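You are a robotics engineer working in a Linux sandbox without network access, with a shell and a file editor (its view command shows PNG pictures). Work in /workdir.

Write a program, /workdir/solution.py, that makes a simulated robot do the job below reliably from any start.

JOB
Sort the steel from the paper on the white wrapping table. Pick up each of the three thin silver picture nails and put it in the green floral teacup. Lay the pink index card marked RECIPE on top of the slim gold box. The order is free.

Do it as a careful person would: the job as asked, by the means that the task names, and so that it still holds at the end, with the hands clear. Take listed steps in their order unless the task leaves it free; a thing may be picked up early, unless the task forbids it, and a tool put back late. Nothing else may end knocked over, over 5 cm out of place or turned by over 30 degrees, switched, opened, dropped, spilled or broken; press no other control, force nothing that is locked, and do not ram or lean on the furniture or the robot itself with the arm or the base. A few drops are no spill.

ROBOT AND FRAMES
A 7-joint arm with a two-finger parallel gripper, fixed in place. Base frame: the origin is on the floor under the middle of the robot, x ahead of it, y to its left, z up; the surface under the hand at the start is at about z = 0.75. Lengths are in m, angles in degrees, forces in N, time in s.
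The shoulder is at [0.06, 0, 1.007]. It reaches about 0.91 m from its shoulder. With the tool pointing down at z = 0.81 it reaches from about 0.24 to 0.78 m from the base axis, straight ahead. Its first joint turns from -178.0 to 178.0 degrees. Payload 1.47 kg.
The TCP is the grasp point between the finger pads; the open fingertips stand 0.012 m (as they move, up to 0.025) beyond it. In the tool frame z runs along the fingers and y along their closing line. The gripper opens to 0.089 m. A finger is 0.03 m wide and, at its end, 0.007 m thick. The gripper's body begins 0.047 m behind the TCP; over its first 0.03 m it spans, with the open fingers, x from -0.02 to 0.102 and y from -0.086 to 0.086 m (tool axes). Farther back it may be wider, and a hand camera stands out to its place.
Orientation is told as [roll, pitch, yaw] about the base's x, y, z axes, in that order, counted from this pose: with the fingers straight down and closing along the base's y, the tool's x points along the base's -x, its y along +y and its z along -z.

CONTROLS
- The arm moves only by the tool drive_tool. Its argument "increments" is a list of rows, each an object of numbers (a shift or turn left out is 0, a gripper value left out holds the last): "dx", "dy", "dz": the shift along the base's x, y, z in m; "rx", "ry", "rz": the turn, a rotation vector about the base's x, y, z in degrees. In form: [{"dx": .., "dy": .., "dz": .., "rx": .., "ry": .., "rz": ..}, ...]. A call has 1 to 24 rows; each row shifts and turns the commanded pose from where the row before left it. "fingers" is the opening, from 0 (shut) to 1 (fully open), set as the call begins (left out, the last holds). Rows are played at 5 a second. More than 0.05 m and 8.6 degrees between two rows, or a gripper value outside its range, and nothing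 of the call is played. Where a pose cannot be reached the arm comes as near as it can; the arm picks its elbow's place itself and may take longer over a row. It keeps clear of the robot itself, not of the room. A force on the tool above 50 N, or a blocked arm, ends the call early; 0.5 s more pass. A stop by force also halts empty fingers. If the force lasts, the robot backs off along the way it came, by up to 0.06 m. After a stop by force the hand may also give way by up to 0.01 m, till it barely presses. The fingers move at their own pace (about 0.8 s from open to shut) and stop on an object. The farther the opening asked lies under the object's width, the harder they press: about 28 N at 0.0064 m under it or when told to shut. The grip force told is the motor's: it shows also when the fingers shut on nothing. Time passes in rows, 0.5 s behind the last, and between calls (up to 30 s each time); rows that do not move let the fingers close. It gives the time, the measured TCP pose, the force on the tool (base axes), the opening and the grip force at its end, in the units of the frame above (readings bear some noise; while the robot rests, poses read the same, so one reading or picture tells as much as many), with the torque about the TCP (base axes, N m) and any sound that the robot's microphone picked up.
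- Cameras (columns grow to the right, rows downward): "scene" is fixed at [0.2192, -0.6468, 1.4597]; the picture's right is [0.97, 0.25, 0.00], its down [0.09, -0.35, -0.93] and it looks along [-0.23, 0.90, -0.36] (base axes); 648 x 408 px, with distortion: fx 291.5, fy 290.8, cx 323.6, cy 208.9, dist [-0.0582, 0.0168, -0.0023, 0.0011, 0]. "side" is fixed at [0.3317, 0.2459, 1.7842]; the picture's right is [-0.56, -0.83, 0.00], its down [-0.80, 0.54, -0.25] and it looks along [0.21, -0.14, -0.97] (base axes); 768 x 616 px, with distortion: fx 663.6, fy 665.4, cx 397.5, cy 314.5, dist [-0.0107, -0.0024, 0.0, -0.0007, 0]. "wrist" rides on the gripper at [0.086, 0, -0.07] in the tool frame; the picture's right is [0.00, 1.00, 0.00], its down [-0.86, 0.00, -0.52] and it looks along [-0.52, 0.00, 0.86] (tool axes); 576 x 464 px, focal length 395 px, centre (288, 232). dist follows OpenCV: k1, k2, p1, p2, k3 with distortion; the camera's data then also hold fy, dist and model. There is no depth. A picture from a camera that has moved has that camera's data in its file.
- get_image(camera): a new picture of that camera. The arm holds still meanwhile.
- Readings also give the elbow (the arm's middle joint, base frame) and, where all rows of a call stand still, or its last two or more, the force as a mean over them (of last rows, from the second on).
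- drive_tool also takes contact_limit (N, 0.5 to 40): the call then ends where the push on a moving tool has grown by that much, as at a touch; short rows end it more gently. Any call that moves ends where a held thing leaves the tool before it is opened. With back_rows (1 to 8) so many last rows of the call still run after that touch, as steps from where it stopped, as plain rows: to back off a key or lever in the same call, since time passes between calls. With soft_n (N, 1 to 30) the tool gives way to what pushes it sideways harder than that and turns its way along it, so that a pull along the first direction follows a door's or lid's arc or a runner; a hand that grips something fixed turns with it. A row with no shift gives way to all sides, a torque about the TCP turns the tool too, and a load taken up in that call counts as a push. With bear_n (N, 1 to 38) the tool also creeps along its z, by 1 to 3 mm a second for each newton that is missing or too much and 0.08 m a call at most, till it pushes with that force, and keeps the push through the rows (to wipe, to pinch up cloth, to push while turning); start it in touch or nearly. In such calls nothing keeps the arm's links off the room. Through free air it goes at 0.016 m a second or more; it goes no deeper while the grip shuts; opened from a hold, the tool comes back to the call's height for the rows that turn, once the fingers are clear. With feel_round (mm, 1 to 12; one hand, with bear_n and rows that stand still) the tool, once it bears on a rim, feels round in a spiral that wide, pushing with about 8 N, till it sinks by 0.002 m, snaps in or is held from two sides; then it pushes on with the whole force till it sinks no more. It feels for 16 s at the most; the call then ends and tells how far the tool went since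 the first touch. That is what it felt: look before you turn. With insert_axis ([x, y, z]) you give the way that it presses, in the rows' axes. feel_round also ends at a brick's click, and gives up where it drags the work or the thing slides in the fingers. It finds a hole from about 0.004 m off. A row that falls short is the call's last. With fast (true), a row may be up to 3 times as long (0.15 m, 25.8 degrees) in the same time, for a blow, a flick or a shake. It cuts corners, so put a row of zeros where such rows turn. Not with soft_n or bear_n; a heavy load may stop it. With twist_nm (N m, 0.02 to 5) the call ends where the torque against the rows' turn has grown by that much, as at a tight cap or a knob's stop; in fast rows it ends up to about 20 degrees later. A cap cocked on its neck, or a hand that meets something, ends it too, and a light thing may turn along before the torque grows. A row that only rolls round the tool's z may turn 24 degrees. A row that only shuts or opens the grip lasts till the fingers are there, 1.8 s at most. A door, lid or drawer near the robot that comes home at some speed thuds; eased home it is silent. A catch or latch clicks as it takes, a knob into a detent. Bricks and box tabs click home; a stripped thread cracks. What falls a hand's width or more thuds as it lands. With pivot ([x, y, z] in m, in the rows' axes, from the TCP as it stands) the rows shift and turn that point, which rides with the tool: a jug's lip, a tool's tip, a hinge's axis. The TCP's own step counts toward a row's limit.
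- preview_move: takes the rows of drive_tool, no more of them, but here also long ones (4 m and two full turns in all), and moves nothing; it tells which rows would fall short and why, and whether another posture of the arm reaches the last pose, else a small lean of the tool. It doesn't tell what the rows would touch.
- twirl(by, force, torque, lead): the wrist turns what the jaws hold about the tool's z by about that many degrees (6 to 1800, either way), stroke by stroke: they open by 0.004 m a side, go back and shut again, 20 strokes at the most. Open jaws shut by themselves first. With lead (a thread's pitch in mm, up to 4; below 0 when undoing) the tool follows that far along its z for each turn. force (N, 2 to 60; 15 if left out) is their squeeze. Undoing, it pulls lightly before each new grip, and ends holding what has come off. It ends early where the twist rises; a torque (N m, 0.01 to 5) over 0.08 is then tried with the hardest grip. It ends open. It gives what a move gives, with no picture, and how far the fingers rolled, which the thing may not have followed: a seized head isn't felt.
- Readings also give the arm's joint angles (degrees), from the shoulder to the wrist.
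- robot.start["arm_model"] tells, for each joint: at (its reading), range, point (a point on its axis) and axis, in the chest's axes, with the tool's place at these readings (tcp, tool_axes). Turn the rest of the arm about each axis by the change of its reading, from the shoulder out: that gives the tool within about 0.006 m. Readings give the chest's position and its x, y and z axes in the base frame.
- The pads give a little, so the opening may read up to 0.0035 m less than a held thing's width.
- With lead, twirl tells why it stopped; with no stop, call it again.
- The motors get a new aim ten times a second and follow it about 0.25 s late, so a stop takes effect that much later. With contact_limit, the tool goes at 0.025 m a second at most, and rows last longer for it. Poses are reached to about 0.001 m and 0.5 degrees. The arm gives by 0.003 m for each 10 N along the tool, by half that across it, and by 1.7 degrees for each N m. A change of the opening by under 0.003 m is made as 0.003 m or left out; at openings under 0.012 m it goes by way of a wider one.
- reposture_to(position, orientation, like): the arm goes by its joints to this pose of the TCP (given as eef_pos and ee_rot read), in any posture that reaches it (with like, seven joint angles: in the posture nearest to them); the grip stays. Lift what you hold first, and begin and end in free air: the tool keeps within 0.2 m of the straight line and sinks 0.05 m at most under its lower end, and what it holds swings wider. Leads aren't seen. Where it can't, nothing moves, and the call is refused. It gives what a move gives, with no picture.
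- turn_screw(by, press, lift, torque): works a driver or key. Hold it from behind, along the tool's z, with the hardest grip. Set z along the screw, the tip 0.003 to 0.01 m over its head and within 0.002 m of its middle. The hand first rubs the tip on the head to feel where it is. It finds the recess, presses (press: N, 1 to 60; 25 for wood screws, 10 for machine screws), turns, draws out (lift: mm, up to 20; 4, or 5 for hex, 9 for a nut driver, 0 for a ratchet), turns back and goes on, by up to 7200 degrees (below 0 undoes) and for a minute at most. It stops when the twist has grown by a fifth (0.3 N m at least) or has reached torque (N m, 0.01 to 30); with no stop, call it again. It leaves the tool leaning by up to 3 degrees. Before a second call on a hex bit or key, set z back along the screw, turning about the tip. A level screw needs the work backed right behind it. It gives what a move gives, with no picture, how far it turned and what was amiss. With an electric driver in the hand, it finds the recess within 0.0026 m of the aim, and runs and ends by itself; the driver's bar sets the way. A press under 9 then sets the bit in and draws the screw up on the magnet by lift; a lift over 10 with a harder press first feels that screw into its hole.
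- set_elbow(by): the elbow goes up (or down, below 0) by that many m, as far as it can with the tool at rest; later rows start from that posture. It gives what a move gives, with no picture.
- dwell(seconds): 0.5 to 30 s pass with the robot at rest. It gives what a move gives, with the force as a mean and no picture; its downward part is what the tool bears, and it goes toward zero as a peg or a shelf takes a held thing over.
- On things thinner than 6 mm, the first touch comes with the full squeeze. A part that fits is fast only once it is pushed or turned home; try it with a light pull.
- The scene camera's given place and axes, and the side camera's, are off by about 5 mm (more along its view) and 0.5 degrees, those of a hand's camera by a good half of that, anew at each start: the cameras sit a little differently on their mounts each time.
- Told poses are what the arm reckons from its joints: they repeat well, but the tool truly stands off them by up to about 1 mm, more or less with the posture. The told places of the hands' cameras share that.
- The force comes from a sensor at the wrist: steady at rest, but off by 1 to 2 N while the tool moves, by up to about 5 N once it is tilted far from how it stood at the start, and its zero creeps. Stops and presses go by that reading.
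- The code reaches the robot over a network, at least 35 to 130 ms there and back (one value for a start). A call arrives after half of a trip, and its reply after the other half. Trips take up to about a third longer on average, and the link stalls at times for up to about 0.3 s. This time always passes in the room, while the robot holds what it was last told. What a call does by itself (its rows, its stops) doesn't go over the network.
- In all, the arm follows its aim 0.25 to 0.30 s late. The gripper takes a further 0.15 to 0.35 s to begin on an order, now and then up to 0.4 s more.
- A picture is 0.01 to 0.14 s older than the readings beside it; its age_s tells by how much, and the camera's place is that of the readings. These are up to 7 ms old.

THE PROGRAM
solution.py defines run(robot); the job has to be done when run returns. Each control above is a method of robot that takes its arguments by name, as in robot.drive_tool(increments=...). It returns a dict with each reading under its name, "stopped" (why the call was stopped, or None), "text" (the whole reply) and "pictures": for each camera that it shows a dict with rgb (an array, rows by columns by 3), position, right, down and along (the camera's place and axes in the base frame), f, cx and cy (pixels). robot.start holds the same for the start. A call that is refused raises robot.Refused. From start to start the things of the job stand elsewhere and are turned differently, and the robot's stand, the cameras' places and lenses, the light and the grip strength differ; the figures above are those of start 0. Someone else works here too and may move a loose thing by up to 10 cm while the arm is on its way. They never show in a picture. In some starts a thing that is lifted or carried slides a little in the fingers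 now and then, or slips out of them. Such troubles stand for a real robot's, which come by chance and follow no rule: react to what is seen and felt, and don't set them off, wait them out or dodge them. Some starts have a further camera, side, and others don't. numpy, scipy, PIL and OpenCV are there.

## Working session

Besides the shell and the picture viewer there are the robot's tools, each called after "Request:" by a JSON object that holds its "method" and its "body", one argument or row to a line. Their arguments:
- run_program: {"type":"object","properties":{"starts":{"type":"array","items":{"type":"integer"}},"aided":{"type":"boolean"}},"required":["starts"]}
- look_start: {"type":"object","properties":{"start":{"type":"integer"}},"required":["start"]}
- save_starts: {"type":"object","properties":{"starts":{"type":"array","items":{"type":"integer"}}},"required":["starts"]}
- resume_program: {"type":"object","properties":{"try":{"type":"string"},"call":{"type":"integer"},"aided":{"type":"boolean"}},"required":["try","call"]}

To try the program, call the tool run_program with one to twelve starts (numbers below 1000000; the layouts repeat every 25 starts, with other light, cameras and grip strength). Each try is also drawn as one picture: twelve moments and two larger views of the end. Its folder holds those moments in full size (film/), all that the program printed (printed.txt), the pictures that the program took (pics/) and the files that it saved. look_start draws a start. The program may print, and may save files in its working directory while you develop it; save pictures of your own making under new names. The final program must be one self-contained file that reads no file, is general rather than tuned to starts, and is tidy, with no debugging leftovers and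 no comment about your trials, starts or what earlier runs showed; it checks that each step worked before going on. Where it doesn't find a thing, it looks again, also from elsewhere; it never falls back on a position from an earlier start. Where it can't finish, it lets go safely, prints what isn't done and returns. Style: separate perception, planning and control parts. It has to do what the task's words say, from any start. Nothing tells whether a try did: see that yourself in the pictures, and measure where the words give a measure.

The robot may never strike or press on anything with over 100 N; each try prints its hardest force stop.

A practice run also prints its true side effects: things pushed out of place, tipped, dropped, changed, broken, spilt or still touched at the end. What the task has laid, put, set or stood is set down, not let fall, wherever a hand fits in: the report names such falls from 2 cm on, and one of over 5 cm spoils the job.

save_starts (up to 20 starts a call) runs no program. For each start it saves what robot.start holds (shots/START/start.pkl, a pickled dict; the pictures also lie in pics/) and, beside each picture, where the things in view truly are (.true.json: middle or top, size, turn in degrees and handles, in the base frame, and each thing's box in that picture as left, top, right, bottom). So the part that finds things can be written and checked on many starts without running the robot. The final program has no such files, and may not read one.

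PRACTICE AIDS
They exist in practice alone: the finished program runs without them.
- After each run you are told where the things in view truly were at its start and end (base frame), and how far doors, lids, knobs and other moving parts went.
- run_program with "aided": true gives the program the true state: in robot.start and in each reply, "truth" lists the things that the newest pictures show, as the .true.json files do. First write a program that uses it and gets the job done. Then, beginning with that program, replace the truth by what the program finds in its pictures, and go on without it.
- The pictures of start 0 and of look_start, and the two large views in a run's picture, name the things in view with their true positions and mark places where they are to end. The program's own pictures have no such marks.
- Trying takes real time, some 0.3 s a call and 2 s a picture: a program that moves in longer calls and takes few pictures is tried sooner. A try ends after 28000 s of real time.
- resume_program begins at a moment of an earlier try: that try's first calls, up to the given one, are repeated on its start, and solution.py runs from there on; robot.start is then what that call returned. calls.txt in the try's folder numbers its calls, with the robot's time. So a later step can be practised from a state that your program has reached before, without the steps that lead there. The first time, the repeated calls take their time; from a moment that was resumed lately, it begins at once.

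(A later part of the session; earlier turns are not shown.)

```bash
cd /workdir && cat src/b_photo.py src/c_nails.py src/d_things.py src/e_table.py
```

```text
# ======================================================================================
# Perception
# ======================================================================================

Calibration = namedtuple("Calibration", "white shift")
UNCALIBRATED = Calibration(np.zeros(3), np.zeros(3))


class Grid:
    """A raster over a level patch of the room: rows run along x, columns along y."""

    def __init__(self, low, high, cell):
        self.low, self.cell = np.array(low, float), cell
        self.shape = tuple(np.maximum(np.ceil((np.array(high) - self.low) / cell), 2).astype(int))

    @classmethod
    def around(cls, xy, radius, cell):
        return cls(np.asarray(xy) - radius, np.asarray(xy) + radius, cell)

    def points(self):
        return self.place(np.stack(np.indices(self.shape), axis=-1))

    def place(self, index):
        return self.low + np.asarray(index) * self.cell

    def read(self, layer, xy, outside=0.0):
        index = np.rint((xy - self.low) / self.cell).astype(int)
        inside = ((index >= 0) & (index < self.shape)).all(axis=-1)
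        index = np.clip(index, 0, np.array(self.shape) - 1)
        return np.where(inside, layer[index[..., 0], index[..., 1]], outside)


ROOM = Grid((0.0, -0.8), (1.05, 0.95), 0.004)


class Photo:
    """A wrist picture in log colour, which can be read at points of the room."""

    def __init__(self, picture, finger_width, calibration=UNCALIBRATED):
        self.axes = np.array([picture["right"], picture["down"], picture["along"]], float)
        self.position = np.array(picture["position"], float) + calibration.shift @ self.axes
        self.focal, self.centre = picture["f"], np.array([picture["cx"], picture["cy"]])
        self.colour = np.float32(np.log(picture["rgb"] + 4.0) - calibration.white)
        self.clear = self._clear_of_fingers(finger_width, calibration.shift)

    def _clear_of_fingers(self, width, shift):
        slant = np.radians(CAMERA_SLANT)
        axes = np.array([[0, 1, 0], [-np.cos(slant), 0, -np.sin(slant)],
                         [-np.sin(slant), 0, np.cos(slant)]])
        inner, tip = width / 2, fingertip_reach(width)
        parts = [box_corners((-0.010, inner, tip - 0.02), (0.010, inner + 0.007, tip)),
                 box_corners((-0.016, inner, tip - 0.05), (0.016, inner + 0.012, tip - 0.018)),
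                 box_corners((-0.012, inner, tip - 0.07), (0.012, inner + 0.04, tip - 0.055))]
        hidden = np.zeros(self.colour.shape[:2], np.uint8)
        for side, (a, b) in itertools.product((1, -1), ((0, 1), (1, 2))):
            seen = (np.vstack([parts[a], parts[b]]) * [1, side, 1] - CAMERA_IN_TOOL) @ axes.T - shift
            pixels = self.centre + self.focal * seen[:, :2] / seen[:, 2:]
            cv2.fillConvexPoly(hidden, cv2.convexHull(pixels.astype(np.int32)), 1)
        return 1 - cv2.dilate(hidden, disc(10))

    def pixels(self, xy, z):
        offset = np.concatenate([xy - self.position[:2],
                                 np.full(xy.shape[:-1] + (1,), z - self.position[2])], axis=-1)
        seen = offset @ self.axes.T
        pixels = self.centre + self.focal * seen[..., :2] / np.maximum(seen[..., 2:], 1e-3)
        return np.where(seen[..., 2:] > 0.02, np.clip(pixels, -9999, 9999), -99).astype(np.float32)

    def read(self, layer, xy, z):
        """A picture-sized layer, read at a 2-D array of level points."""
        return cv2.remap(layer, self.pixels(xy, z), None, cv2.INTER_LINEAR,
                         borderMode=cv2.BORDER_REPLICATE)

    def sees(self, xy, z):
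        return cv2.remap(self.clear, self.pixels(xy, z), None, cv2.INTER_NEAREST) > 0

    def pixels_across(self, length):
        return length * self.focal / (self.position[2] - TABLE_Z)

    def footprint(self, z, cell, limit=0.36):
        """A grid over what the picture shows of a level plane, near the camera."""
        rows, columns = self.clear.shape
        corners = (box_corners((0, 0), (columns, rows)) - self.centre) / self.focal
        rays = np.c_[corners, np.ones(4)] @ self.axes
        reach = rays[:, :2] * (self.position[2] - z) / np.maximum(-rays[:, 2:], 0.05)
        hits = self.position[:2] + np.clip(reach, -limit, limit)
        return Grid(hits.min(axis=0), hits.max(axis=0), cell)

    def tints(self, blur=0.8):
        """Redness and blueness against the table's white, and the brightness against its light."""
        red, green, blue = cv2.split(cv2.GaussianBlur(self.colour, (0, 0), blur))
        light = (red + green + blue) / 3
        return red - green, blue - green, light - np.float32(np.percentile(light[::4, ::4], 90))


def disc(radius):
    return cv2.getStructuringElement(cv2.MORPH_ELLIPSE, (2 * radius + 1, 2 * radius + 1))


def opened(mask, radius):
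    """A mask without its parts that are thinner than a disc."""
    return cv2.morphologyEx(np.uint8(mask), cv2.MORPH_OPEN, disc(radius)) > 0


def table_white(photos):
    """The colour cast of the table top: the commonest tint among the bright pixels."""
    samples = []
    for photo in photos:
        red, blue, light = (layer[photo.clear > 0][::7] for layer in photo.tints(2.0))
        samples.append(np.c_[red, blue][light > -0.35])
    samples = np.vstack(samples)
    tint = np.median(samples, axis=0)
    for spread in (0.15, 0.08, 0.05):
        near = np.abs(samples - tint).max(axis=1) < spread
        if near.any():
            tint = samples[near].mean(axis=0)
    return np.array([tint[0], 0.0, tint[1]])




def camera_shift(photos):
    """How far the camera sits off its told place, from where it sees the open fingertips."""
    dark = np.median([photo.tints()[2] for photo in photos], axis=0) < -0.6
    photo = photos[0]
    dark &= cv2.erode(photo.clear, disc(14)) == 0
    tips = []
    for side in (-1, 1):
        rows, columns = np.nonzero(dark & (side * (np.arange(dark.shape[1]) - photo.centre[0]) > 0))
        if len(rows) < 1000:
            return np.zeros(3)
        tips.append([columns[rows < rows.min() + 6].mean(), rows.min()])
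    rays = (np.array(tips) - photo.centre) / photo.focal
    seen = np.r_[rays.mean(axis=0), 1] * FINGERTIP_SPACING / (rays[1, 0] - rays[0, 0])
    shift = FINGERTIPS_IN_CAMERA - seen
    return shift if np.linalg.norm(shift) < 0.013 and abs(tips[0][1] - tips[1][1]) < 6 else np.zeros(3)


def calibrate(pictures):
    """Colour cast and camera place, from pictures of the table taken with the hand open."""
    photos = [Photo(picture, FULL_OPENING) for picture in pictures]
    return Calibration(table_white(photos), camera_shift(photos))


def mosaic(photos, layers, z):
    """Where on the room's grid any of the pictures has its layer set."""
    points = ROOM.points()
    return np.any([(photo.read(layer, points, z) > 0.5) & photo.sees(points, z)
                   for photo, layer in zip(photos, layers)], axis=0)


def strip(xy, yaw, along, across):
    """Level points in rows along a direction and columns across it."""
    return xy + along[:, None, None] * unit(yaw) + across[None, :, None] * unit(yaw + 90)


def steel_layer(photo):
    """High on grey steel and its shadow; the top's brown seams and chips cancel out."""
    red, blue, light = photo.tints(1.2)
    return blue - red - 0.25 * light


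def ridge_seeds(photo, steel):
    """Places and directions where a short straight ridge of steel stands out."""
    grid = photo.footprint(NAIL_Z, 0.0015)
    points = grid.points()
    flat = cv2.GaussianBlur(photo.read(steel, points, NAIL_Z), (0, 0), 0.8)
    offsets = (np.stack(np.indices((25, 25)), axis=-1) - 12) * grid.cell
    yaws = np.arange(0, 180, 9.0)
    responses = []
    for yaw in yaws:
        kernel = np.exp(-(offsets @ unit(yaw + 90) / grid.cell) ** 2)
        kernel *= np.abs(offsets @ unit(yaw)) < 0.016
        line = cv2.filter2D(flat, -1, np.float32(kernel / kernel.sum()))
        step = np.rint(unit(yaw + 90) * 0.008 / grid.cell).astype(int)
        responses.append(line - np.maximum(np.roll(line, step, (0, 1)), np.roll(line, -step, (0, 1))))
    best = np.max(responses, axis=0) * photo.sees(points, NAIL_Z)
    peaks = np.argwhere((best == ndimage.maximum_filter(best, 9)) & (best > 0.022))
    return [(grid.place(peak), yaws[np.argmax([r[tuple(peak)] for r in responses])]) for peak in peaks]


def trace_nail(photo, steel, xy, yaw):
    """Follow a ridge to both ends. It is a nail if it is as long as one and lies on the top."""
    along, across = np.arange(-100, 101) * 0.001, np.arange(-11, 12) * 0.001
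    core, flanks = np.abs(across) < 0.0035, (across < -0.0075, across > 0.0075)
    for _ in range(3):
        patch = photo.read(steel, strip(xy, yaw, along, across), NAIL_Z)
        ground = np.maximum(*(patch[:, flank].mean(axis=1) for flank in flanks))
        ridge = ndimage.gaussian_filter1d(patch[:, core].mean(axis=1) - ground, 1.5)
        strength = np.median(ridge[np.abs(along) < 0.015])
        gain = np.clip(ridge / max(strength, 0.01), 0, 1) - 0.45
        first, last = 100 - np.argmax(np.cumsum(gain[100::-1])), 100 + np.argmax(np.cumsum(gain[100:]))
        if last - first < 20:
            return None
        span = slice(first, last + 1)
        weight = np.maximum(patch[span] - ground[span, None] - strength / 3, 0) * (np.abs(across) < 0.007)
        mass = weight.sum(axis=1) + 1e-6
        slope, shift = np.polyfit(along[span], weight @ across / mass, 1, w=np.sqrt(mass))
        middle = along[span].mean()
        xy = xy + middle * unit(yaw) + (shift + slope * middle) * unit(yaw + 90)
        yaw += np.degrees(np.arctan(slope))
    nail = Item(xy, wrap(yaw, 180), along[last] - along[first], strength)
    even = np.percentile(ridge[span], 20) > 0.5 * strength
    return nail if even and NAIL_LENGTHS[0] < nail.length < NAIL_LENGTHS[1] else None


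def looks_like_nail(photo, nail):
    """Wholly in view, grey rather than brown, and with plain table top on either side."""
    across = np.arange(-11, 12) * 0.001
    points = strip(nail.xy, nail.yaw, np.linspace(-0.5, 0.5, 41) * (nail.length + 0.008), across)
    colour = photo.read(photo.colour, points, NAIL_Z)
    shank = np.median(colour[:, 8:15], axis=(0, 1))
    sides = np.median([colour[:, :4], colour[:, -4:]], axis=(1, 2))
    change = shank - sides.mean(axis=0)
    return bool(photo.sees(points[:, 8:15], NAIL_Z).all()
                and np.abs(sides - sides[:, [1]]).max() < 0.07
                and abs(sides[0, 1] - sides[1, 1]) < 0.35
                and np.abs(shank - shank[1]).max() < 0.09
                and change[0] - change[2] < 0.02 + 0.13 * abs(change[1]))


def find_nails(photos, cup):
    """The nails that lie on the open table top, the clearest first."""
    sightings = []
    for photo in photos:
        steel, bare = steel_layer(photo), bare_layer(photo)
        for xy, yaw in ridge_seeds(photo, steel):
            if photo.read(bare, xy[None, None], NAIL_Z).item() < 0.5:
                continue
            nail = trace_nail(photo, steel, xy, yaw)
            if nail and nail.score > 0.026 and looks_like_nail(photo, nail) and not (cup and behind_cup(photo, cup, nail.xy, 0.003)):
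                sightings.append(nail)
    nails = []
    for nail in sorted(sightings, key=lambda n: -n.score * min(n.length, 0.042)):
        if not any(same_nail(nail, other) for other in nails):
            nails.append(nail)
    return nails


def same_nail(a, b):
    offset = a.xy - b.xy
    return (abs(offset @ unit(b.yaw + 90)) < 0.006 and abs(offset @ unit(b.yaw)) < 0.03
            and abs(wrap(a.yaw - b.yaw, 180)) < 20)


def pink_layer(photo):
    red, blue, _ = photo.tints()
    mask = (red > 0.22) & (red < 0.62) & (blue > 0.1) & (blue < 0.9 * red + 0.03)
    return cv2.morphologyEx(np.float32(mask), cv2.MORPH_CLOSE, disc(5))


def gold_layer(photo):
    red, blue, _ = photo.tints()
    mask = (blue < -0.5) & (red > -0.03) & (red < 0.02 - 0.2 * blue)
    pattern = int(np.clip(photo.pixels_across(0.015), 4, 40))
    return cv2.morphologyEx(np.float32(mask), cv2.MORPH_CLOSE, disc(pattern))


def green_layer(photo):
    return np.clip(-photo.tints(0.6)[0], -0.02, 0.1)


def fit_slab(photos, layers, size, top, xy):
    """The place of a flat block of known size whose outline best matches a coloured patch."""
    grid = Grid.around(xy, 0.11, 0.002)
    points = grid.points()
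    views = []
    for photo, layer in zip(photos, layers):
        seen = photo.sees(points, top)
        patch = photo.read(layer, points, top)[seen]
        if patch.sum() > 20:
            foot_shift = (photo.position[:2] - xy) * size[2] / (photo.position[2] - top + size[2])
            views.append((points[seen], patch, foot_shift))

    def covers(place):
        axes = np.array([unit(place[2]), unit(place[2] + 90)]).T
        for seen_points, patch, foot_shift in views:
            shift = foot_shift @ axes
            local = (seen_points - place[:2]) @ axes - shift / 2
            outside = (np.abs(local) - (np.array(size[:2]) + np.abs(shift)) / 2).max(axis=1)
            yield np.clip(0.5 - outside / 0.003, 0, 1), patch

    def misfit(place):
        return sum(cover @ (1 - 2 * patch) for cover, patch in covers(place))

    def descend(start):
        simplex = np.vstack([start, start + np.diag([0.01, 0.01, 10])])
        return optimize.minimize(misfit, start, method="Nelder-Mead",
                                 options=dict(initial_simplex=simplex, xatol=0.02, fatol=0.5))

    starts = sorted((np.r_[xy, yaw] for yaw in range(0, 180, 15)), key=misfit)[:2]
    best = min(map(descend, starts), key=lambda fit: fit.fun).x
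    both, either, outline = np.array([(cover @ patch, np.maximum(cover, patch).sum(), cover.sum())
                                      for cover, patch in covers(best)]).T
    shown = min(outline.max() * grid.cell ** 2 / (0.8 * size[0] * size[1]), 1.0)
    return Item(best[:2], wrap(best[2], 180), size[0], shown * both.sum() / either.sum())


def find_slab(photos, colour_layer, size, base):
    layers = [colour_layer(photo) for photo in photos]
    top = base + size[2]
    patches = np.uint8(opened(mosaic(photos, layers, top), 2))
    _, _, measures, centres = cv2.connectedComponentsWithStats(patches)
    shares = measures[1:, cv2.CC_STAT_AREA] * ROOM.cell ** 2 / (size[0] * size[1])
    fits = [fit_slab(photos, layers, size, top, ROOM.place(centre[::-1]))
            for centre, share in zip(centres[1:], shares) if 0.3 < share < 2.0]
    return max((fit for fit in fits if fit.score > 0.5), key=lambda fit: fit.score, default=None)


def find_card(photos, base=TABLE_Z):
    return find_slab(photos, pink_layer, CARD_SIZE, base)


def find_box(photos):
    return find_slab(photos, gold_layer, BOX_SIZE, TABLE_Z)


def find_cup(photos):
    """The cup by the thin green ring of its rim. Its yaw is the handle's bearing, if seen."""
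    return max(filter(None, map(find_rim, photos)), key=lambda cup: cup.score, default=None)


def find_rim(photo):
    green = green_layer(photo)
    grid = photo.footprint(RIM_Z, 0.001, limit=0.3)
    points = grid.points()
    seen = np.float32(photo.sees(points, RIM_Z))
    flat = photo.read(green, points, RIM_Z) * seen
    radii = np.hypot(*(np.indices((103, 103)) - 51)) * grid.cell

    def ring_mean(radius):
        kernel = np.float32(np.exp(-((radii - radius) / 0.0015) ** 2))
        total, share = (cv2.filter2D(layer, -1, kernel / kernel.sum(), borderType=cv2.BORDER_CONSTANT)
                        for layer in (flat, seen))
        return total / np.maximum(share, 0.6)

    beside = np.maximum(ring_mean(CUP_RADIUS - 0.006), ring_mean(CUP_RADIUS + 0.009))
    response = ring_mean(CUP_RADIUS) - beside
    peak = np.unravel_index(np.argmax(response), response.shape)
    if response[peak] < 0.024:
        return None
    xy, bearings = grid.place(peak), np.arange(0, 360, 5.0)
    spokes = xy + np.linspace(0.05, 0.058, 5)[:, None, None] * unit(bearings)
    handle = (photo.read(green, spokes, RIM_Z - 0.01) * photo.sees(spokes, RIM_Z - 0.01)).mean(axis=0)
    whole = photo.sees(xy + CUP_RADIUS * unit(bearings)[None], RIM_Z).mean()
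    yaw = bearings[np.argmax(handle)] if handle.max() > 0.05 else None
    return Item(xy, yaw, 2 * CUP_RADIUS, response[peak] * whole)


def rim_in_place(photo, cup):
    """Whether a close picture shows green where the cup's rim should be."""
    rim = cup.xy + CUP_RADIUS * unit(np.arange(0, 360, 5.0))[None]
    near_green = cv2.dilate(cv2.GaussianBlur(green_layer(photo), (0, 0), 1.5), disc(14))
    seen = photo.sees(rim, RIM_Z)
    return seen.sum() >= 10 and (photo.read(near_green, rim, RIM_Z)[seen] > 0.05).mean() > 0.6


def behind_cup(photo, cup, xy, margin):
    """Whether the line of sight to points of the table passes through the cup."""
    slant = (photo.position[:2] - xy) / (photo.position[2] - TABLE_Z)
    return np.any([np.linalg.norm(xy + height * slant - cup.xy, axis=-1) < radius + margin
                   for height, radius in ((0.017, 0.03), (0.036, 0.036), (CUP_HEIGHT, 0.04))], axis=0)


def bare_layer(photo):
    """The open table top, with the card on it: the main stretch that has its colour."""
    red, blue, light = photo.tints(1.2)
    broad_red, broad_blue, broad_light = (
        cv2.medianBlur(np.uint8(np.clip(layer * scale + 128, 0, 255)), 9) / scale - 128 / scale
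        for layer, scale in ((red, 250), (blue, 250), (light, 60)))
    plain = ((np.abs(red) < 0.2) & (np.abs(broad_red) < 0.08) & (broad_blue > -0.2) & (broad_blue < 0.1)
             & (broad_light > -0.9))
    plain = np.uint8(plain) | cv2.dilate(np.uint8(pink_layer(photo)), disc(4))
    labels, _ = ndimage.label(plain & photo.clear)
    nearness = np.indices(labels.shape)[0].ravel() ** 2.0
    stretch = labels == 1 + np.argmax(np.bincount(labels.ravel(), nearness, minlength=2)[1:])
    holes, _ = ndimage.label(~stretch)
    speck = photo.pixels_across(0.018) ** 2
    return np.float32(stretch | (np.bincount(holes.ravel()) < speck)[holes])


def floor_layer(photo):
    """The orange-brown of the floor, which the flat tags on the table share."""
    red, blue, _ = photo.tints(1.2)
    return cv2.morphologyEx(np.float32((red > 0.12) & (blue < -0.25)), cv2.MORPH_OPEN, disc(5))


def find_edge(photos):
    """The table's near edge to the left of the robot; its yaw points into the table."""
    grid = Grid((0.05, 0.3), (0.4, 0.66), 0.002)
    points, marks = grid.points(), []
    for photo in photos:
        bare = (photo.read(bare_layer(photo), points, TABLE_Z) > 0.5)
        seen = photo.sees(points, TABLE_Z)
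        windows = np.lib.stride_tricks.sliding_window_view(np.where(seen, bare, 2), 24, axis=0)
        steps = np.argwhere((windows == np.repeat([0, 1], 12)).all(axis=-1))
        marks.extend(grid.place(steps + [11.5, 0]))
    if len(marks) < 30:
        return None
    x, y = np.array(marks).T
    slope = stats.theilslopes(x, y)[0]
    middle = np.array([np.median(x - slope * (y - y.mean())), y.mean()])
    return Item(middle, -np.degrees(np.arctan(slope)), np.ptp(y), len(marks))


def signed_distance(mask):
    inside, outside = (cv2.distanceTransform(np.uint8(m), cv2.DIST_L2, 5) for m in (mask, ~mask))
    return np.clip(np.where(mask, 0.5 - inside, outside - 0.5) * ROOM.cell, -1, 1)


class TableMap:
    """How far each spot is from the things on the table: flat ones, the cup and tall ones."""

    def __init__(self, photos, edge, cup, box):
        self.edge = edge
        points = ROOM.points()
        on_top = self.inset(points) > 0.012
        bare, covered, bulky = (np.zeros(ROOM.shape, bool) for _ in range(3))
        for photo in photos:
            seen = photo.sees(points, TABLE_Z) & on_top
            if cup:
                hidden = seen & behind_cup(photo, cup, points, 0.012)
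                covered |= hidden
                seen &= ~hidden
            plain, brown = (photo.read(layer(photo), points, TABLE_Z) > 0.5
                            for layer in (bare_layer, floor_layer))
            bare |= seen & plain
            bulky |= seen & opened(~plain & ~brown, 2)
        flat = opened(on_top & ~bare & (bulky | ~covered), 1)
        if box:
            bulky &= slab_distance(points, box, BOX_SIZE) > 0.015
        labels, _ = ndimage.label(cv2.morphologyEx(np.uint8(opened(bulky, 2)), cv2.MORPH_CLOSE, disc(6)))
        tall = ndimage.binary_fill_holes(np.isin(labels, labels[opened(bulky, 10)]) & (labels > 0))
        self.to_flat, self.to_tall = signed_distance(flat | tall), signed_distance(tall)
        self.to_cup = np.ones(ROOM.shape)
        if cup:
            self.set_cup(cup)

    def set_cup(self, cup):
        offset = ROOM.points() - cup.xy
        if cup.yaw is None:
            self.to_cup = np.linalg.norm(offset, axis=-1) - CUP_HANDLE_REACH
        else:
            on_handle = np.clip(offset @ unit(cup.yaw), 0, CUP_HANDLE_REACH - 0.005)[..., None] * unit(cup.yaw)
            self.to_cup = np.minimum(np.linalg.norm(offset, axis=-1) - CUP_RADIUS - 0.002,
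                                     np.linalg.norm(offset - on_handle, axis=-1) - 0.006)

    def inset(self, xy):
        """How far points lie inside the near edge."""
        return (xy - self.edge.xy) @ unit(self.edge.yaw)

    def clearance(self, points, with_cup=True):
        """How far points of the room are from the nearest thing."""
        layers = [(self.to_flat, FLAT_HEIGHT), (self.to_tall, TALL_HEIGHT), (self.to_cup, CUP_HEIGHT)]
        return np.min([np.maximum(ROOM.read(layer, points[..., :2], 1.0), points[..., 2] - TABLE_Z - height)
                       for layer, height in layers[:2 + with_cup]], axis=0)
```

```bash
cd /workdir && wc -l runs/012_*/log.txt && cut -c1-230 runs/012_start100/log.txt | grep -v "^       T" | head -220
```

```text
  331 runs/012_start100/log.txt
  296 runs/012_start109/log.txt
  627 total
1    t4 0  [0.4146, 0.3363, 1.0527] [-0.0, -0.0, -136.0] F [-0.1, 0.2, -0.2] w 0.0888 q [41, 2, 2, 100, 0, 78, 0]  
> survey []
2    t6 6 {'fingers': 1.0} [0.1925, 0.2836, 1.0266] [0.0, 31.0, -115.0] F [0.2, 0.5, -0.2] w 0.0888 q [57, -61, 7, 163, 10, 47, -7]  
3    pic
4    t8 5  [0.3344, 0.1472, 1.0254] [0.0, 31.0, -152.0] F [0.4, 0.2, -0.3] w 0.0888 q [28, -62, 0, 164, -1, 47, 1]  
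5    pic
6    t10 5  [0.3692, -0.0442, 1.0256] [-0.0, 31.0, 172.0] F [0.5, 0.7, 0.0] w 0.0888 q [1, -62, -8, 163, -12, 48, 9]  
7    pic
8    t12 5  [0.2809, -0.2204, 1.0256] [0.0, 31.0, 135.0] F [0.5, 0.4, -0.3] w 0.0888 q [-20, -64, -20, 162, -29, 53, 23]  
9    pic
10    t15 8  [0.5786, -0.2651, 1.0263] [-0.0, 31.0, 153.0] F [0.1, 0.3, -0.1] w 0.0888 q [8, 0, -35, 120, 0, 29, 0]  
11    pic
12    t18 7  [0.6434, -0.0008, 1.025] [0.0, 31.0, -180.0] F [0.3, 0.5, -0.1] w 0.0888 q [19, 1, -20, 119, 0, 30, 0]  
13    pic
14    t20 7  [0.5787, 0.2654, 1.0255] [0.0, 31.0, -153.0] F [0.3, 0.7, -0.3] w 0.0888 q [32, 0, -4, 119, 0, 30, 0]  
15    pic
16    t22 7  [0.4024, 0.471, 1.0252] [0.0, 31.0, -126.0] F [0.3, 0.5, -0.2] w 0.0888 q [44, 0, 10, 119, -1, 29, 1]  
17    pic
< survey {'cup': ([0.338, 0.119], 310.0, 0.078, 0.05), 'box': ([0.795, 0.041], -53.4, 0.125, 0.848), 'card': ([0.318, 0.293], -75.0, 0.127, 0.95), 'edge': ([0.233, 0.446], -0.0, 0.36, 263.0), 'nails': [([0.685, 0.054], 41.9, 0.042
> look_for_nail [([0.685, 0.054], 41.9, 0.042, 0.091)]
18    t30 12  [0.6281, 0.0489, 0.9162] [-0.0, 31.0, -175.0] F [0.2, 0.9, -0.5] w 0.0888 q [23, 8, -18, 130, 11, 11, -9]  
19    pic
< look_for_nail ([0.684, 0.053], 40.7, 0.044, 0.073)
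> pick_nail [([0.684, 0.053], 40.7, 0.044, 0.073)]
21    t33 9 {'fingers': 0.28} [0.6849, 0.053, 0.8048] [0.0, 0.0, -140.0] F [-0.1, 0.2, 0.0] w 0.0248 q [12, 41, -10, 86, 8, 54, -40]  
22    t36 7 {'contact_limit': 3.0} [0.684, 0.0525, 0.7751] [0.0, 0.0, -139.0] F [-0.5, -0.2, 0.3] w 0.0248 q [12, 44, -9, 87, 8, 50, -41] stopped in row 7: the force on the tool changed by as much as was asked; the commanded pose 
23    t37 1 {'fingers': 0.0} [0.684, 0.0525, 0.7751] [0.0, 0.0, -139.0] F [0.2, 0.2, -0.1] w 0.0041 q [12, 44, -9, 87, 8, 50, -41]  
24    t38 4  [0.6835, 0.0526, 0.8053] [0.0, 0.0, -139.0] F [0.0, 0.0, -0.4] w 0.0041 q [12, 41, -10, 87, 8, 53, -41]  
< pick_nail ([0.684, 0.053, 0.775, 40.735, 0.0, 0.0], 0.28, [0.0, 0.0, 0.023])
> lower_into_cup [([0.684, 0.053], 40.7, 0.044, 0.073)]
> look_for ['cup']
25    t43 16  [0.3166, 0.1103, 0.9298] [0.0, 16.0, -157.0] F [0.0, 0.2, -0.3] w 0.0041 q [23, -53, 1, 169, 1, 49, 0]  
26    pic
< look_for (([0.338, 0.119], 310.0, 0.078, 0.053), ([0.318, 0.293], -75.0, 0.127, 0.95))
28    t45 4  [0.3367, 0.1192, 0.8535] [0.0, 0.0, -157.0] F [0.1, 0.5, -0.1] w 0.0041 q [22, -23, 1, 160, 1, 43, 0]  
29    pic
30    t48 12 {'contact_limit': 2.5} [0.3378, 0.1192, 0.7947] [0.0, 0.0, -157.0] F [0.0, 0.3, -0.3] w 0.0041 q [22, -12, 1, 163, 0, 28, 0]  
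31    pic
32    t50 1 {'fingers': 0.17} [0.3377, 0.1192, 0.7947] [0.0, 0.0, -157.0] F [-0.1, 0.1, -0.1] w 0.0148 q [22, -12, 1, 163, 0, 28, 0]  
33    t51 5  [0.3377, 0.1189, 0.8552] [-0.0, -0.0, -157.0] F [0.3, 0.2, -0.1] w 0.0148 q [22, -23, 1, 159, 1, 44, -1]  
> look_for ['cup']
34    t53 3 {'fingers': 1.0} [0.3155, 0.1091, 0.929] [0.0, 16.0, -157.0] F [0.1, 0.6, -0.4] w 0.0888 q [22, -54, 1, 169, 1, 49, -1]  
35    pic
< look_for (([0.338, 0.119], 310.0, 0.078, 0.054), ([0.318, 0.293], -75.0, 0.127, 0.95))
> look_for_nail [([0.53, 0.296], 66.1, 0.052, 0.056)]
36    t56 6  [0.4828, 0.2655, 0.916] [-0.0, 31.0, -148.0] F [0.4, 0.6, -0.3] w 0.0888 q [27, -4, 5, 145, 2, 9, -2]  
37    pic
< look_for_nail ([0.531, 0.297], 66.1, 0.051, 0.078)
> pick_nail [([0.531, 0.297], 66.1, 0.051, 0.078)]
39    t58 9 {'fingers': 0.28} [0.5308, 0.2978, 0.8055] [0.0, 0.0, -114.0] F [0.2, 0.3, 0.0] w 0.0248 q [29, 28, 3, 108, -2, 44, -32]  
40    t61 7 {'contact_limit': 3.0} [0.5307, 0.297, 0.7753] [-0.0, -0.0, -114.0] F [-0.1, -0.2, 0.4] w 0.0248 q [29, 32, 4, 107, -3, 41, -32] stopped in row 7: the force on the tool changed by as much as was asked; the commanded po
41    t62 1 {'fingers': 0.0} [0.5307, 0.297, 0.7753] [-0.0, -0.0, -114.0] F [0.0, 0.3, 0.0] w 0.0041 q [29, 32, 4, 108, -3, 41, -32]  
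42    t64 4  [0.5303, 0.2973, 0.8051] [-0.0, -0.0, -114.0] F [0.2, 0.4, 0.0] w 0.0041 q [29, 28, 4, 107, -2, 45, -32]  
< pick_nail ([0.531, 0.297, 0.775, 66.147, 0.0, 0.0], 0.28, [0.0, 0.0, 0.023])
> lower_into_cup [([0.531, 0.297], 66.1, 0.051, 0.078)]
> look_for ['cup']
43    t68 13  [0.3165, 0.1098, 0.9289] [0.0, 16.0, -157.0] F [0.0, 0.3, -0.2] w 0.0041 q [19, -53, 5, 169, 5, 49, -4]  
44    pic
< look_for (([0.338, 0.119], 310.0, 0.078, 0.052), ([0.318, 0.293], -75.0, 0.127, 0.95))
46    t69 4  [0.3385, 0.1193, 0.8544] [0.0, 0.0, -157.0] F [0.3, 0.6, -0.3] w 0.0041 q [17, -23, 6, 159, 4, 43, -3]  
47    pic
48    t73 12 {'contact_limit': 2.5} [0.3385, 0.1184, 0.7937] [0.0, 0.0, -157.0] F [0.2, 0.3, 0.2] w 0.0041 q [16, -11, 7, 163, 3, 28, -2]  
49    pic
50    t74 1 {'fingers': 0.17} [0.3384, 0.1184, 0.7938] [0.0, 0.0, -157.0] F [0.2, 0.3, 0.1] w 0.0148 q [16, -11, 7, 163, 3, 28, -2]  
51    t76 5  [0.3375, 0.1183, 0.854] [0.0, 0.0, -157.0] F [-0.1, 0.3, -0.1] w 0.0148 q [17, -23, 6, 160, 4, 43, -3]  
> look_for ['cup']
52    t78 3 {'fingers': 1.0} [0.3158, 0.1094, 0.9285] [-0.0, 16.0, -157.0] F [0.4, 0.5, -0.3] w 0.0883 q [19, -54, 4, 169, 6, 49, -4]  
53    pic
< look_for (([0.338, 0.118], 310.0, 0.078, 0.054), ([0.318, 0.293], -75.0, 0.127, 0.95))
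> look_for_nail [([0.444, 0.285], -46.5, 0.076, 0.079)]
54    t79 4  [0.399, 0.2508, 0.9163] [-0.0, 31.0, -144.0] F [0.5, 0.6, -0.1] w 0.0883 q [30, -20, 9, 159, 11, 10, -8]  
55    pic
< look_for_nail ([0.445, 0.286], -46.8, 0.078, 0.058)
> pick_nail [([0.445, 0.286], -46.8, 0.078, 0.058)]
57    t83 14 {'fingers': 0.28} [0.4578, 0.2731, 0.8047] [0.0, 0.0, 133.0] F [0.1, 0.3, -0.1] w 0.0248 q [1, 20, 34, 124, -18, 40, 94]  
58    t85 7 {'contact_limit': 3.0} [0.459, 0.2724, 0.7753] [-0.0, 0.0, 133.0] F [0.6, 0.3, 0.7] w 0.0248 q [3, 24, 31, 125, -21, 36, 96] stopped in row 7: the force on the tool changed by as much as was asked; the commanded pose n
59    t86 1 {'fingers': 0.0} [0.4585, 0.272, 0.7754] [-0.0, 0.0, 133.0] F [0.5, 0.3, -0.1] w 0.0041 q [3, 24, 31, 125, -21, 36, 96]  
60    t88 4  [0.4594, 0.272, 0.8048] [-0.0, 0.0, 133.0] F [0.3, 0.7, -0.1] w 0.0041 q [2, 20, 33, 125, -17, 39, 93]  
< pick_nail ([0.458, 0.272, 0.775, -46.802, 0.0, 0.0], 0.28, [-0.019, -0.0, 0.023])
> lower_into_cup [([0.445, 0.286], -46.8, 0.078, 0.058)]
> look_for ['cup']
61    t91 12  [0.3141, 0.1085, 0.9297] [0.0, 16.0, -157.0] F [0.4, 0.6, -0.3] w 0.0041 q [14, -55, 10, 169, 11, 50, -8]  
62    pic
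< look_for (([0.338, 0.119], 310.0, 0.078, 0.055), ([0.318, 0.293], -75.0, 0.127, 0.95))
64    t96 18  [0.3382, 0.1156, 0.8815] [0.0, 45.0, 83.0] F [0.0, -0.1, 0.0] w 0.0041 q [-53, -22, 94, 135, -10, 76, 136]  
65    pic
> look_for ['cup']
66    t100 18  [0.3148, 0.1085, 0.929] [0.0, 16.0, -156.0] F [0.4, 0.7, -0.1] w 0.0041 q [32, -54, -9, 169, -11, 50, 8]  
67    pic
< look_for (([0.338, 0.119], 310.0, 0.078, 0.054), ([0.318, 0.293], -75.0, 0.127, 0.95))
69    t104 18  [0.3368, 0.1172, 0.8805] [-0.0, 45.0, 83.0] F [0.1, 0.0, 0.0] w 0.0041 q [-54, -16, 96, 135, -15, 76, 142]  
70    pic
71    t108 12 {'contact_limit': 2.5} [0.3366, 0.116, 0.82] [-0.0, 45.0, 83.0] F [-0.3, -0.2, 0.3] w 0.0041 q [-69, -26, 111, 138, -7, 66, 139]  
72    pic
73    t109 1 {'fingers': 0.17} [0.3364, 0.1158, 0.8201] [-0.0, 45.0, 83.0] F [0.0, 0.2, -0.2] w 0.0148 q [-69, -26, 111, 138, -7, 66, 139]  
74    t111 5  [0.3369, 0.1161, 0.8799] [-0.0, 45.0, 83.0] F [-0.2, -0.1, -0.3] w 0.0148 q [-55, -16, 96, 135, -16, 77, 142]  
> look_for ['cup']
75    t115 17 {'fingers': 1.0} [0.3149, 0.1089, 0.9296] [0.0, 16.0, -157.0] F [0.4, 0.5, -0.7] w 0.0888 q [33, -55, -11, 169, -12, 50, 9]  
76    pic
< look_for (([0.338, 0.119], 310.0, 0.078, 0.053), ([0.318, 0.293], -75.0, 0.127, 0.95))
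> survey []
77    t117 5  [0.2383, 0.2564, 1.0063] [0.0, 31.0, -125.0] F [0.3, 0.4, -0.4] w 0.0888 q [58, -61, -3, 166, -4, 44, 3]  
78    pic
79    t119 5  [0.3579, 0.0954, 1.0052] [-0.0, 31.0, -162.0] F [0.3, 0.8, -0.6] w 0.0888 q [29, -61, -11, 166, -15, 45, 10]  
80    pic
81    t120 5  [0.3563, -0.0958, 1.0058] [0.0, 31.0, 162.0] F [0.5, 0.9, -0.2] w 0.0888 q [0, -64, -17, 166, -26, 47, 19]  
82    pic
83    t122 5  [0.2395, -0.2565, 1.0057] [-0.0, 31.0, 124.0] F [0.5, 0.3, -0.1] w 0.0888 q [-21, -68, -28, 164, -43, 55, 33]  
84    pic
85    t125 8  [0.5258, -0.3495, 1.0062] [0.0, 31.0, 143.0] F [0.3, 0.5, -0.1] w 0.0888 q [29, 4, -67, 121, 7, 27, -5]  
86    pic
87    t127 7  [0.6327, -0.1012, 1.0045] [0.0, 31.0, 170.0] F [0.3, 0.4, -0.1] w 0.0888 q [40, 2, -51, 122, 3, 25, -2]  
88    pic
89    t129 7  [0.6173, 0.171, 1.006] [-0.0, 31.0, -163.0] F [0.6, 0.4, -0.3] w 0.0888 q [50, 2, -34, 121, 2, 26, -2]  
90    pic
91    t131 7  [0.4787, 0.4047, 1.0056] [-0.0, 31.0, -136.0] F [0.4, 0.3, -0.4] w 0.0888 q [61, 2, -17, 121, 1, 26, -1]  
92    pic
< survey {'cup': ([0.338, 0.119], 310.0, 0.078, 0.049), 'box': ([0.794, 0.044], -52.7, 0.125, 0.809), 'card': ([0.318, 0.293], -75.0, 0.127, 0.954), 'edge': ([0.23, 0.416], 0.5, 0.254, 142.0), 'nails': [], 'cal': [0.0008, -0.0008,
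> dock_card []
> look_for ['card']
93    t138 7  [0.2784, 0.2471, 0.9167] [0.0, 30.0, -131.0] F [0.4, 0.3, -0.3] w 0.0888 q [54, -46, -9, 174, -14, 22, 9]  
94    pic
< look_for (([0.338, 0.119], 310.0, 0.078, 0.049), ([0.319, 0.293], -74.8, 0.127, 0.971))
> push [[15.244, 0.038, 4.5, 0.114]]
96    t141 8 {'fingers': 0.5} [0.2647, 0.2786, 0.8039] [-0.0, -0.0, -165.0] F [0.0, 0.6, -0.2] w 0.044 q [51, -5, 3, 154, 1, 32, 38]  
97    t143 8 {'contact_limit': 3.0} [0.2654, 0.2788, 0.7734] [0.0, 0.0, -165.0] F [0.3, 0.1, 0.9] w 0.044 q [51, 1, 3, 154, 0, 25, 39] stopped in row 8: the force on the tool changed by as much as was asked; the commanded pose now
98    t149 12 {'contact_limit': 10} [0.3823, 0.3163, 0.7737] [0.0, -0.0, -135.0] F [0.2, 0.3, -0.1] w 0.044 q [42, 16, 3, 133, -2, 31, 1]  
99    t150 1  [0.3804, 0.3134, 0.778] [0.0, 0.0, -136.0] F [0.2, 0.3, 0.2] w 0.044 q [42, 15, 3, 133, -2, 32, 1]  
> look_for ['card']
100    t151 4  [0.3799, 0.3129, 0.8561] [0.0, 0.0, -136.0] F [0.1, 0.1, -0.2] w 0.044 q [41, 5, 4, 131, 0, 44, 0]  
101    t153 5 {'fingers': 1.0} [0.3756, 0.3099, 0.9158] [0.0, 31.0, -135.0] F [0.6, 0.2, -0.2] w 0.0888 q [42, -15, 3, 156, 3, 8, -3]  
102    pic
< look_for (([0.338, 0.119], 310.0, 0.078, 0.049), ([0.417, 0.355], -45.0, 0.127, 0.971))
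> push [[134.998, 0.064, 4.5, 0.174]]
104    t156 15 {'fingers': 0.5} [0.476, 0.2978, 0.8035] [0.0, 0.0, 135.0] F [0.4, 0.6, 0.2] w 0.044 q [18, 22, 18, 118, -10, 41, 88]  
105    t159 7 {'contact_limit': 3.0} [0.4749, 0.2971, 0.7738] [-0.0, -0.0, 135.0] F [0.5, 0.2, 0.4] w 0.044 q [19, 26, 17, 119, -12, 36, 89] stopped in row 7: the force on the tool changed by as much as was asked; the commanded po
106    t167 17 {'contact_limit': 10} [0.3327, 0.4197, 0.7743] [0.0, 0.0, 180.0] F [0.4, 0.5, -0.3] w 0.044 q [30, 26, 27, 121, -20, 37, 72]  
107    t168 1  [0.3369, 0.4196, 0.7784] [0.0, 0.0, 180.0] F [0.5, 0.2, -0.2] w 0.044 q [30, 26, 28, 120, -20, 38, 71]  
> look_for ['card']
108    t169 4  [0.3363, 0.4192, 0.8561] [0.0, 0.0, 180.0] F [0.4, -0.1, -0.3] w 0.044 q [27, 16, 32, 118, -12, 48, 66]  
109    t172 10 {'fingers': 1.0} [0.2371, 0.3688, 0.9162] [0.0, 31.0, -115.0] F [0.8, 0.6, 0.0] w 0.0883 q [55, -23, 12, 162, 17, 11, -13]  
110    pic
< look_for (([0.338, 0.119], 310.0, 0.078, 0.049), ([0.254, 0.408], 0.0, 0.127, 0.974))
> push [[270.002, 0.038, -2.0, 0.048]]
112    t174 8 {'fingers': 0.5} [0.2538, 0.4637, 0.8033] [0.0, 0.0, -90.0] F [0.4, 0.3, 0.0] w 0.0448 q [55, 20, 12, 121, -7, 40, -18]  
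113    t177 7 {'contact_limit': 3.0} [0.2537, 0.4638, 0.7734] [0.0, 0.0, -90.0] F [-0.1, 0.1, 1.5] w 0.0444 q [56, 24, 12, 121, -8, 36, -17] stopped in row 7: the force on the tool changed by as much as was asked; the commanded po
114    t180 6 {'contact_limit': 10} [0.2568, 0.4058, 0.774] [-0.0, 0.0, -96.0] F [0.4, 0.6, -0.1] w 0.0448 q [52, 16, 12, 133, -6, 31, -16]  
115    t181 1  [0.2573, 0.4106, 0.7782] [-0.0, 0.0, -96.0] F [0.6, 0.4, 0.1] w 0.0448 q [52, 16, 12, 132, -6, 32, -16]  
> look_for ['card']
116    t182 4  [0.2568, 0.4103, 0.8555] [-0.0, 0.0, -96.0] F [0.2, 0.5, -0.1] w 0.0448 q [51, 6, 14, 129, -2, 44, -19]  
117    t184 6 {'fingers': 1.0} [0.2253, 0.3089, 0.9153] [0.0, 31.0, -118.0] F [0.9, 0.6, -0.3] w 0.0888 q [54, -39, 14, 172, 22, 17, -14]  
118    pic
< look_for (([0.338, 0.119], 310.0, 0.078, 0.049), ([0.25, 0.351], -5.4, 0.127, 0.972))
> push [[84.558, 0.038, 0.0, 0.06]]
120    t186 8 {'fingers': 0.5} [0.2447, 0.2967, 0.8039] [-0.0, -0.0, -96.0] F [1.0, 0.1, -0.1] w 0.0448 q [48, -4, 11, 153, 2, 32, -28]  
121    t188 8 {'contact_limit': 3.0} [0.2443, 0.2955, 0.7736] [0.0, 0.0, -96.0] F [0.4, 0.0, 1.3] w 0.0448 q [47, 1, 11, 154, 0, 25, -26] stopped in row 8: the force on the tool changed by as much as was asked; the commanded pose 
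122    t192 7 {'contact_limit': 10} [0.252, 0.3644, 0.7739] [-0.0, 0.0, -96.0] F [0.7, 0.6, -0.3] w 0.0448 q [50, 11, 12, 141, -4, 28, -19]  
123    t193 1  [0.2519, 0.3608, 0.7781] [-0.0, 0.0, -96.0] F [0.4, 0.2, -0.1] w 0.0448 q [49, 10, 12, 142, -4, 29, -20]  
> look_for ['card']
124    t194 4  [0.2521, 0.3608, 0.8571] [-0.0, 0.0, -96.0] F [0.6, 0.5, 0.0] w 0.0448 q [48, -2, 14, 139, 1, 43, -23]  
125    t196 5 {'fingers': 1.0} [0.2313, 0.3593, 0.9149] [0.0, 31.0, -115.0] F [0.8, 0.6, -0.1] w 0.0888 q [53, -26, 16, 164, 22, 11, -15]  
126    pic
< look_for (([0.338, 0.119], 310.0, 0.078, 0.049), ([0.257, 0.416], -5.3, 0.127, 0.972))
> take_card []
127    t199 10 {'fingers': 0.35} [0.1471, 0.4272, 0.8612] [55.0, -0.0, -95.0] F [1.0, 0.7, -0.3] w 0.0316 q [62, 22, 43, 124, -65, 84, 57]  
128    pic
129    t201 5  [0.1486, 0.426, 0.8213] [90.0, 0.0, -95.0] F [0.9, 0.9, -0.5] w 0.0316 q [86, 50, 28, 111, -78, 116, 74]  
130    t202 4  [0.147, 0.4258, 0.7507] [90.0, 0.0, -95.0] F [0.9, 0.6, -0.2] w 0.0316 q [89, 61, 25, 104, -80, 115, 78]  
131    t205 10 {'contact_limit': 3.0} [0.1979, 0.422, 0.751] [90.0, -0.0, -96.0] F [1.4, 0.3, -0.6] w 0.0316 q [84, 58, 22, 108, -83, 111, 78]  
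132    t206 1 {'fingers': 0.0} [0.198, 0.422, 0.7512] [90.0, -0.0, -96.0] F [1.5, 0.3, -0.1] w 0.0024 q [84, 58, 22, 108, -83, 111, 78]  
133    t208 5  [0.1978, 0.4219, 0.7911] [90.0, -0.0, -96.0] F [1.1, 0.8, -0.6] w 0.0024 q [82, 52, 24, 112, -82, 112, 75]  
< take_card ([0.198, 0.422, 0.751, 84.701, 0.0, -90.0], [0.0, 0.0, 0.059])
> lower_onto_box []
135    t214 24  [0.5897, 0.3088, 0.9853] [72.0, 0.0, -126.0] F [0.7, 0.4, -0.5] w 0.0024 q [43, 27, 10, 100, -80, 80, 35]  
136    t215 14  [0.7187, 0.1643, 0.9881] [65.0, -0.0, -138.0] F [0.3, 0.3, -0.3] w 0.0 q [27, 33, 4, 87, -74, 69, 24] stopped in row 8: the held thing left the tool; the commanded pose is now the measured one 
< lower_onto_box RAISED Setback('it slipped out of the fingers')
> recover []
> dock_card []
> look_for ['card']
137    t219 15 {'fingers': 1.0} [0.2328, 0.3651, 0.9154] [0.0, 31.0, -115.0] F [0.9, 0.5, -0.3] w 0.0883 q [61, -24, 5, 163, 5, 10, -4]  
138    pic
139    t221 3  [0.2291, 0.3579, 1.0264] [-0.0, 31.0, -116.0] F [0.6, 0.5, 0.1] w 0.0883 q [60, -38, 4, 153, 5, 35, -4]  
140    pic
141    t222 3  [0.2317, 0.3654, 0.9156] [0.0, 31.0, -115.0] F [0.5, 0.3, -0.2] w 0.0883 q [61, -24, 5, 163, 7, 10, -4]  
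142    pic
> survey []
143    t223 4  [0.1408, 0.3012, 0.9857] [0.0, 31.0, -105.0] F [0.6, 0.1, -0.2] w 0.0883 q [71, -61, 5, 170, 7, 40, -5]  
144    pic
145    t225 5  [0.3067, 0.1926, 0.9855] [0.0, 31.0, -142.0] F [0.4, 0.3, -0.1] w 0.0883 q [39, -60, -2, 170, -2, 40, 1]  
146    pic
147    t228 5  [0.3721, 0.0118, 0.9857] [-0.0, 31.0, -178.0] F [0.7, 0.6, 0.0] w 0.0883 q [10, -61, -8, 169, -12, 41, 9]  
148    pic
149    t229 5  [0.3155, -0.1791, 0.9852] [0.0, 31.0, 145.0] F [0.9, 0.4, -0.1] w 0.0883 q [-19, -62, -16, 169, -24, 43, 18]  
150    pic
151    t232 8  [0.6171, -0.1709, 0.9866] [0.0, 31.0, 163.0] F [0.5, 0.3, 0.0] w 0.0883 q [6, 3, -24, 123, 3, 23, -3]  
152    pic
153    t234 7  [0.6328, 0.1008, 0.9866] [-0.0, 31.0, -170.0] F [0.6, 0.8, -0.2] w 0.0883 q [19, 3, -9, 123, 1, 23, -1]  
154    pic
155    t237 7  [0.5258, 0.3507, 0.9852] [0.0, 31.0, -143.0] F [0.5, 0.7, -0.3] w 0.0883 q [32, 3, 5, 123, -1, 23, 1]  
156    pic
157    t240 7  [0.317, 0.5234, 0.9851] [0.0, 31.0, -116.0] F [0.7, 0.7, -0.1] w 0.0883 q [45, 3, 19, 123, -3, 23, 2]  
158    pic
< survey {'cup': ([0.338, 0.12], None, 0.078, 0.045), 'box': ([0.794, 0.045], -52.3, 0.125, 0.718), 'card': ([0.758, 0.202], -67.7, 0.127, 0.958), 'edge': ([0.233, 0.451], -0.0, 0.36, 317.0), 'nails': [], 'cal': [0.0008, -0.0008, 
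159    t247 13  [0.7038, 0.1879, 0.9171] [-0.0, 31.0, -164.0] F [0.1, 1.1, -0.4] w 0.0883 q [19, 24, -3, 106, 5, 19, -4]  
160    pic
< look_for (([0.338, 0.12], None, 0.078, 0.045), ([0.758, 0.201], -67.2, 0.127, 0.971))
> survey []
161    t252 16  [0.1913, 0.2823, 1.0266] [0.0, 32.0, -115.0] F [0.7, 0.5, 0.0] w 0.0883 q [56, -62, 8, 163, 11, 47, -8]  
162    pic
163    t254 5  [0.3355, 0.1462, 1.0253] [-0.0, 31.0, -152.0] F [0.6, 0.5, 0.2] w 0.0883 q [28, -61, 0, 163, 1, 47, -1]  
164    pic
165    t255 5  [0.3687, -0.0436, 1.0258] [0.0, 31.0, 172.0] F [1.1, 1.1, 0.4] w 0.0883 q [0, -61, -7, 163, -10, 48, 8]  
166    pic
167    t257 5  [0.281, -0.2203, 1.0259] [0.0, 31.0, 135.0] F [0.5, 0.3, 0.2] w 0.0883 q [-20, -65, -20, 162, -30, 52, 23]  
168    pic
169    t260 8  [0.5782, -0.2654, 1.0253] [-0.0, 31.0, 153.0] F [0.5, 0.7, 0.0] w 0.0883 q [8, 0, -35, 119, 1, 30, 0]  
170    pic
171    t263 7  [0.6428, 0.0, 1.0265] [0.0, 31.0, -180.0] F [1.0, 0.9, 0.1] w 0.0883 q [20, 0, -20, 119, -1, 30, 0]  
172    pic
173    t265 7  [0.579, 0.265, 1.0254] [0.0, 31.0, -153.0] F [0.8, 1.0, 0.1] w 0.0883 q [32, 0, -4, 119, 0, 30, 0]  
```

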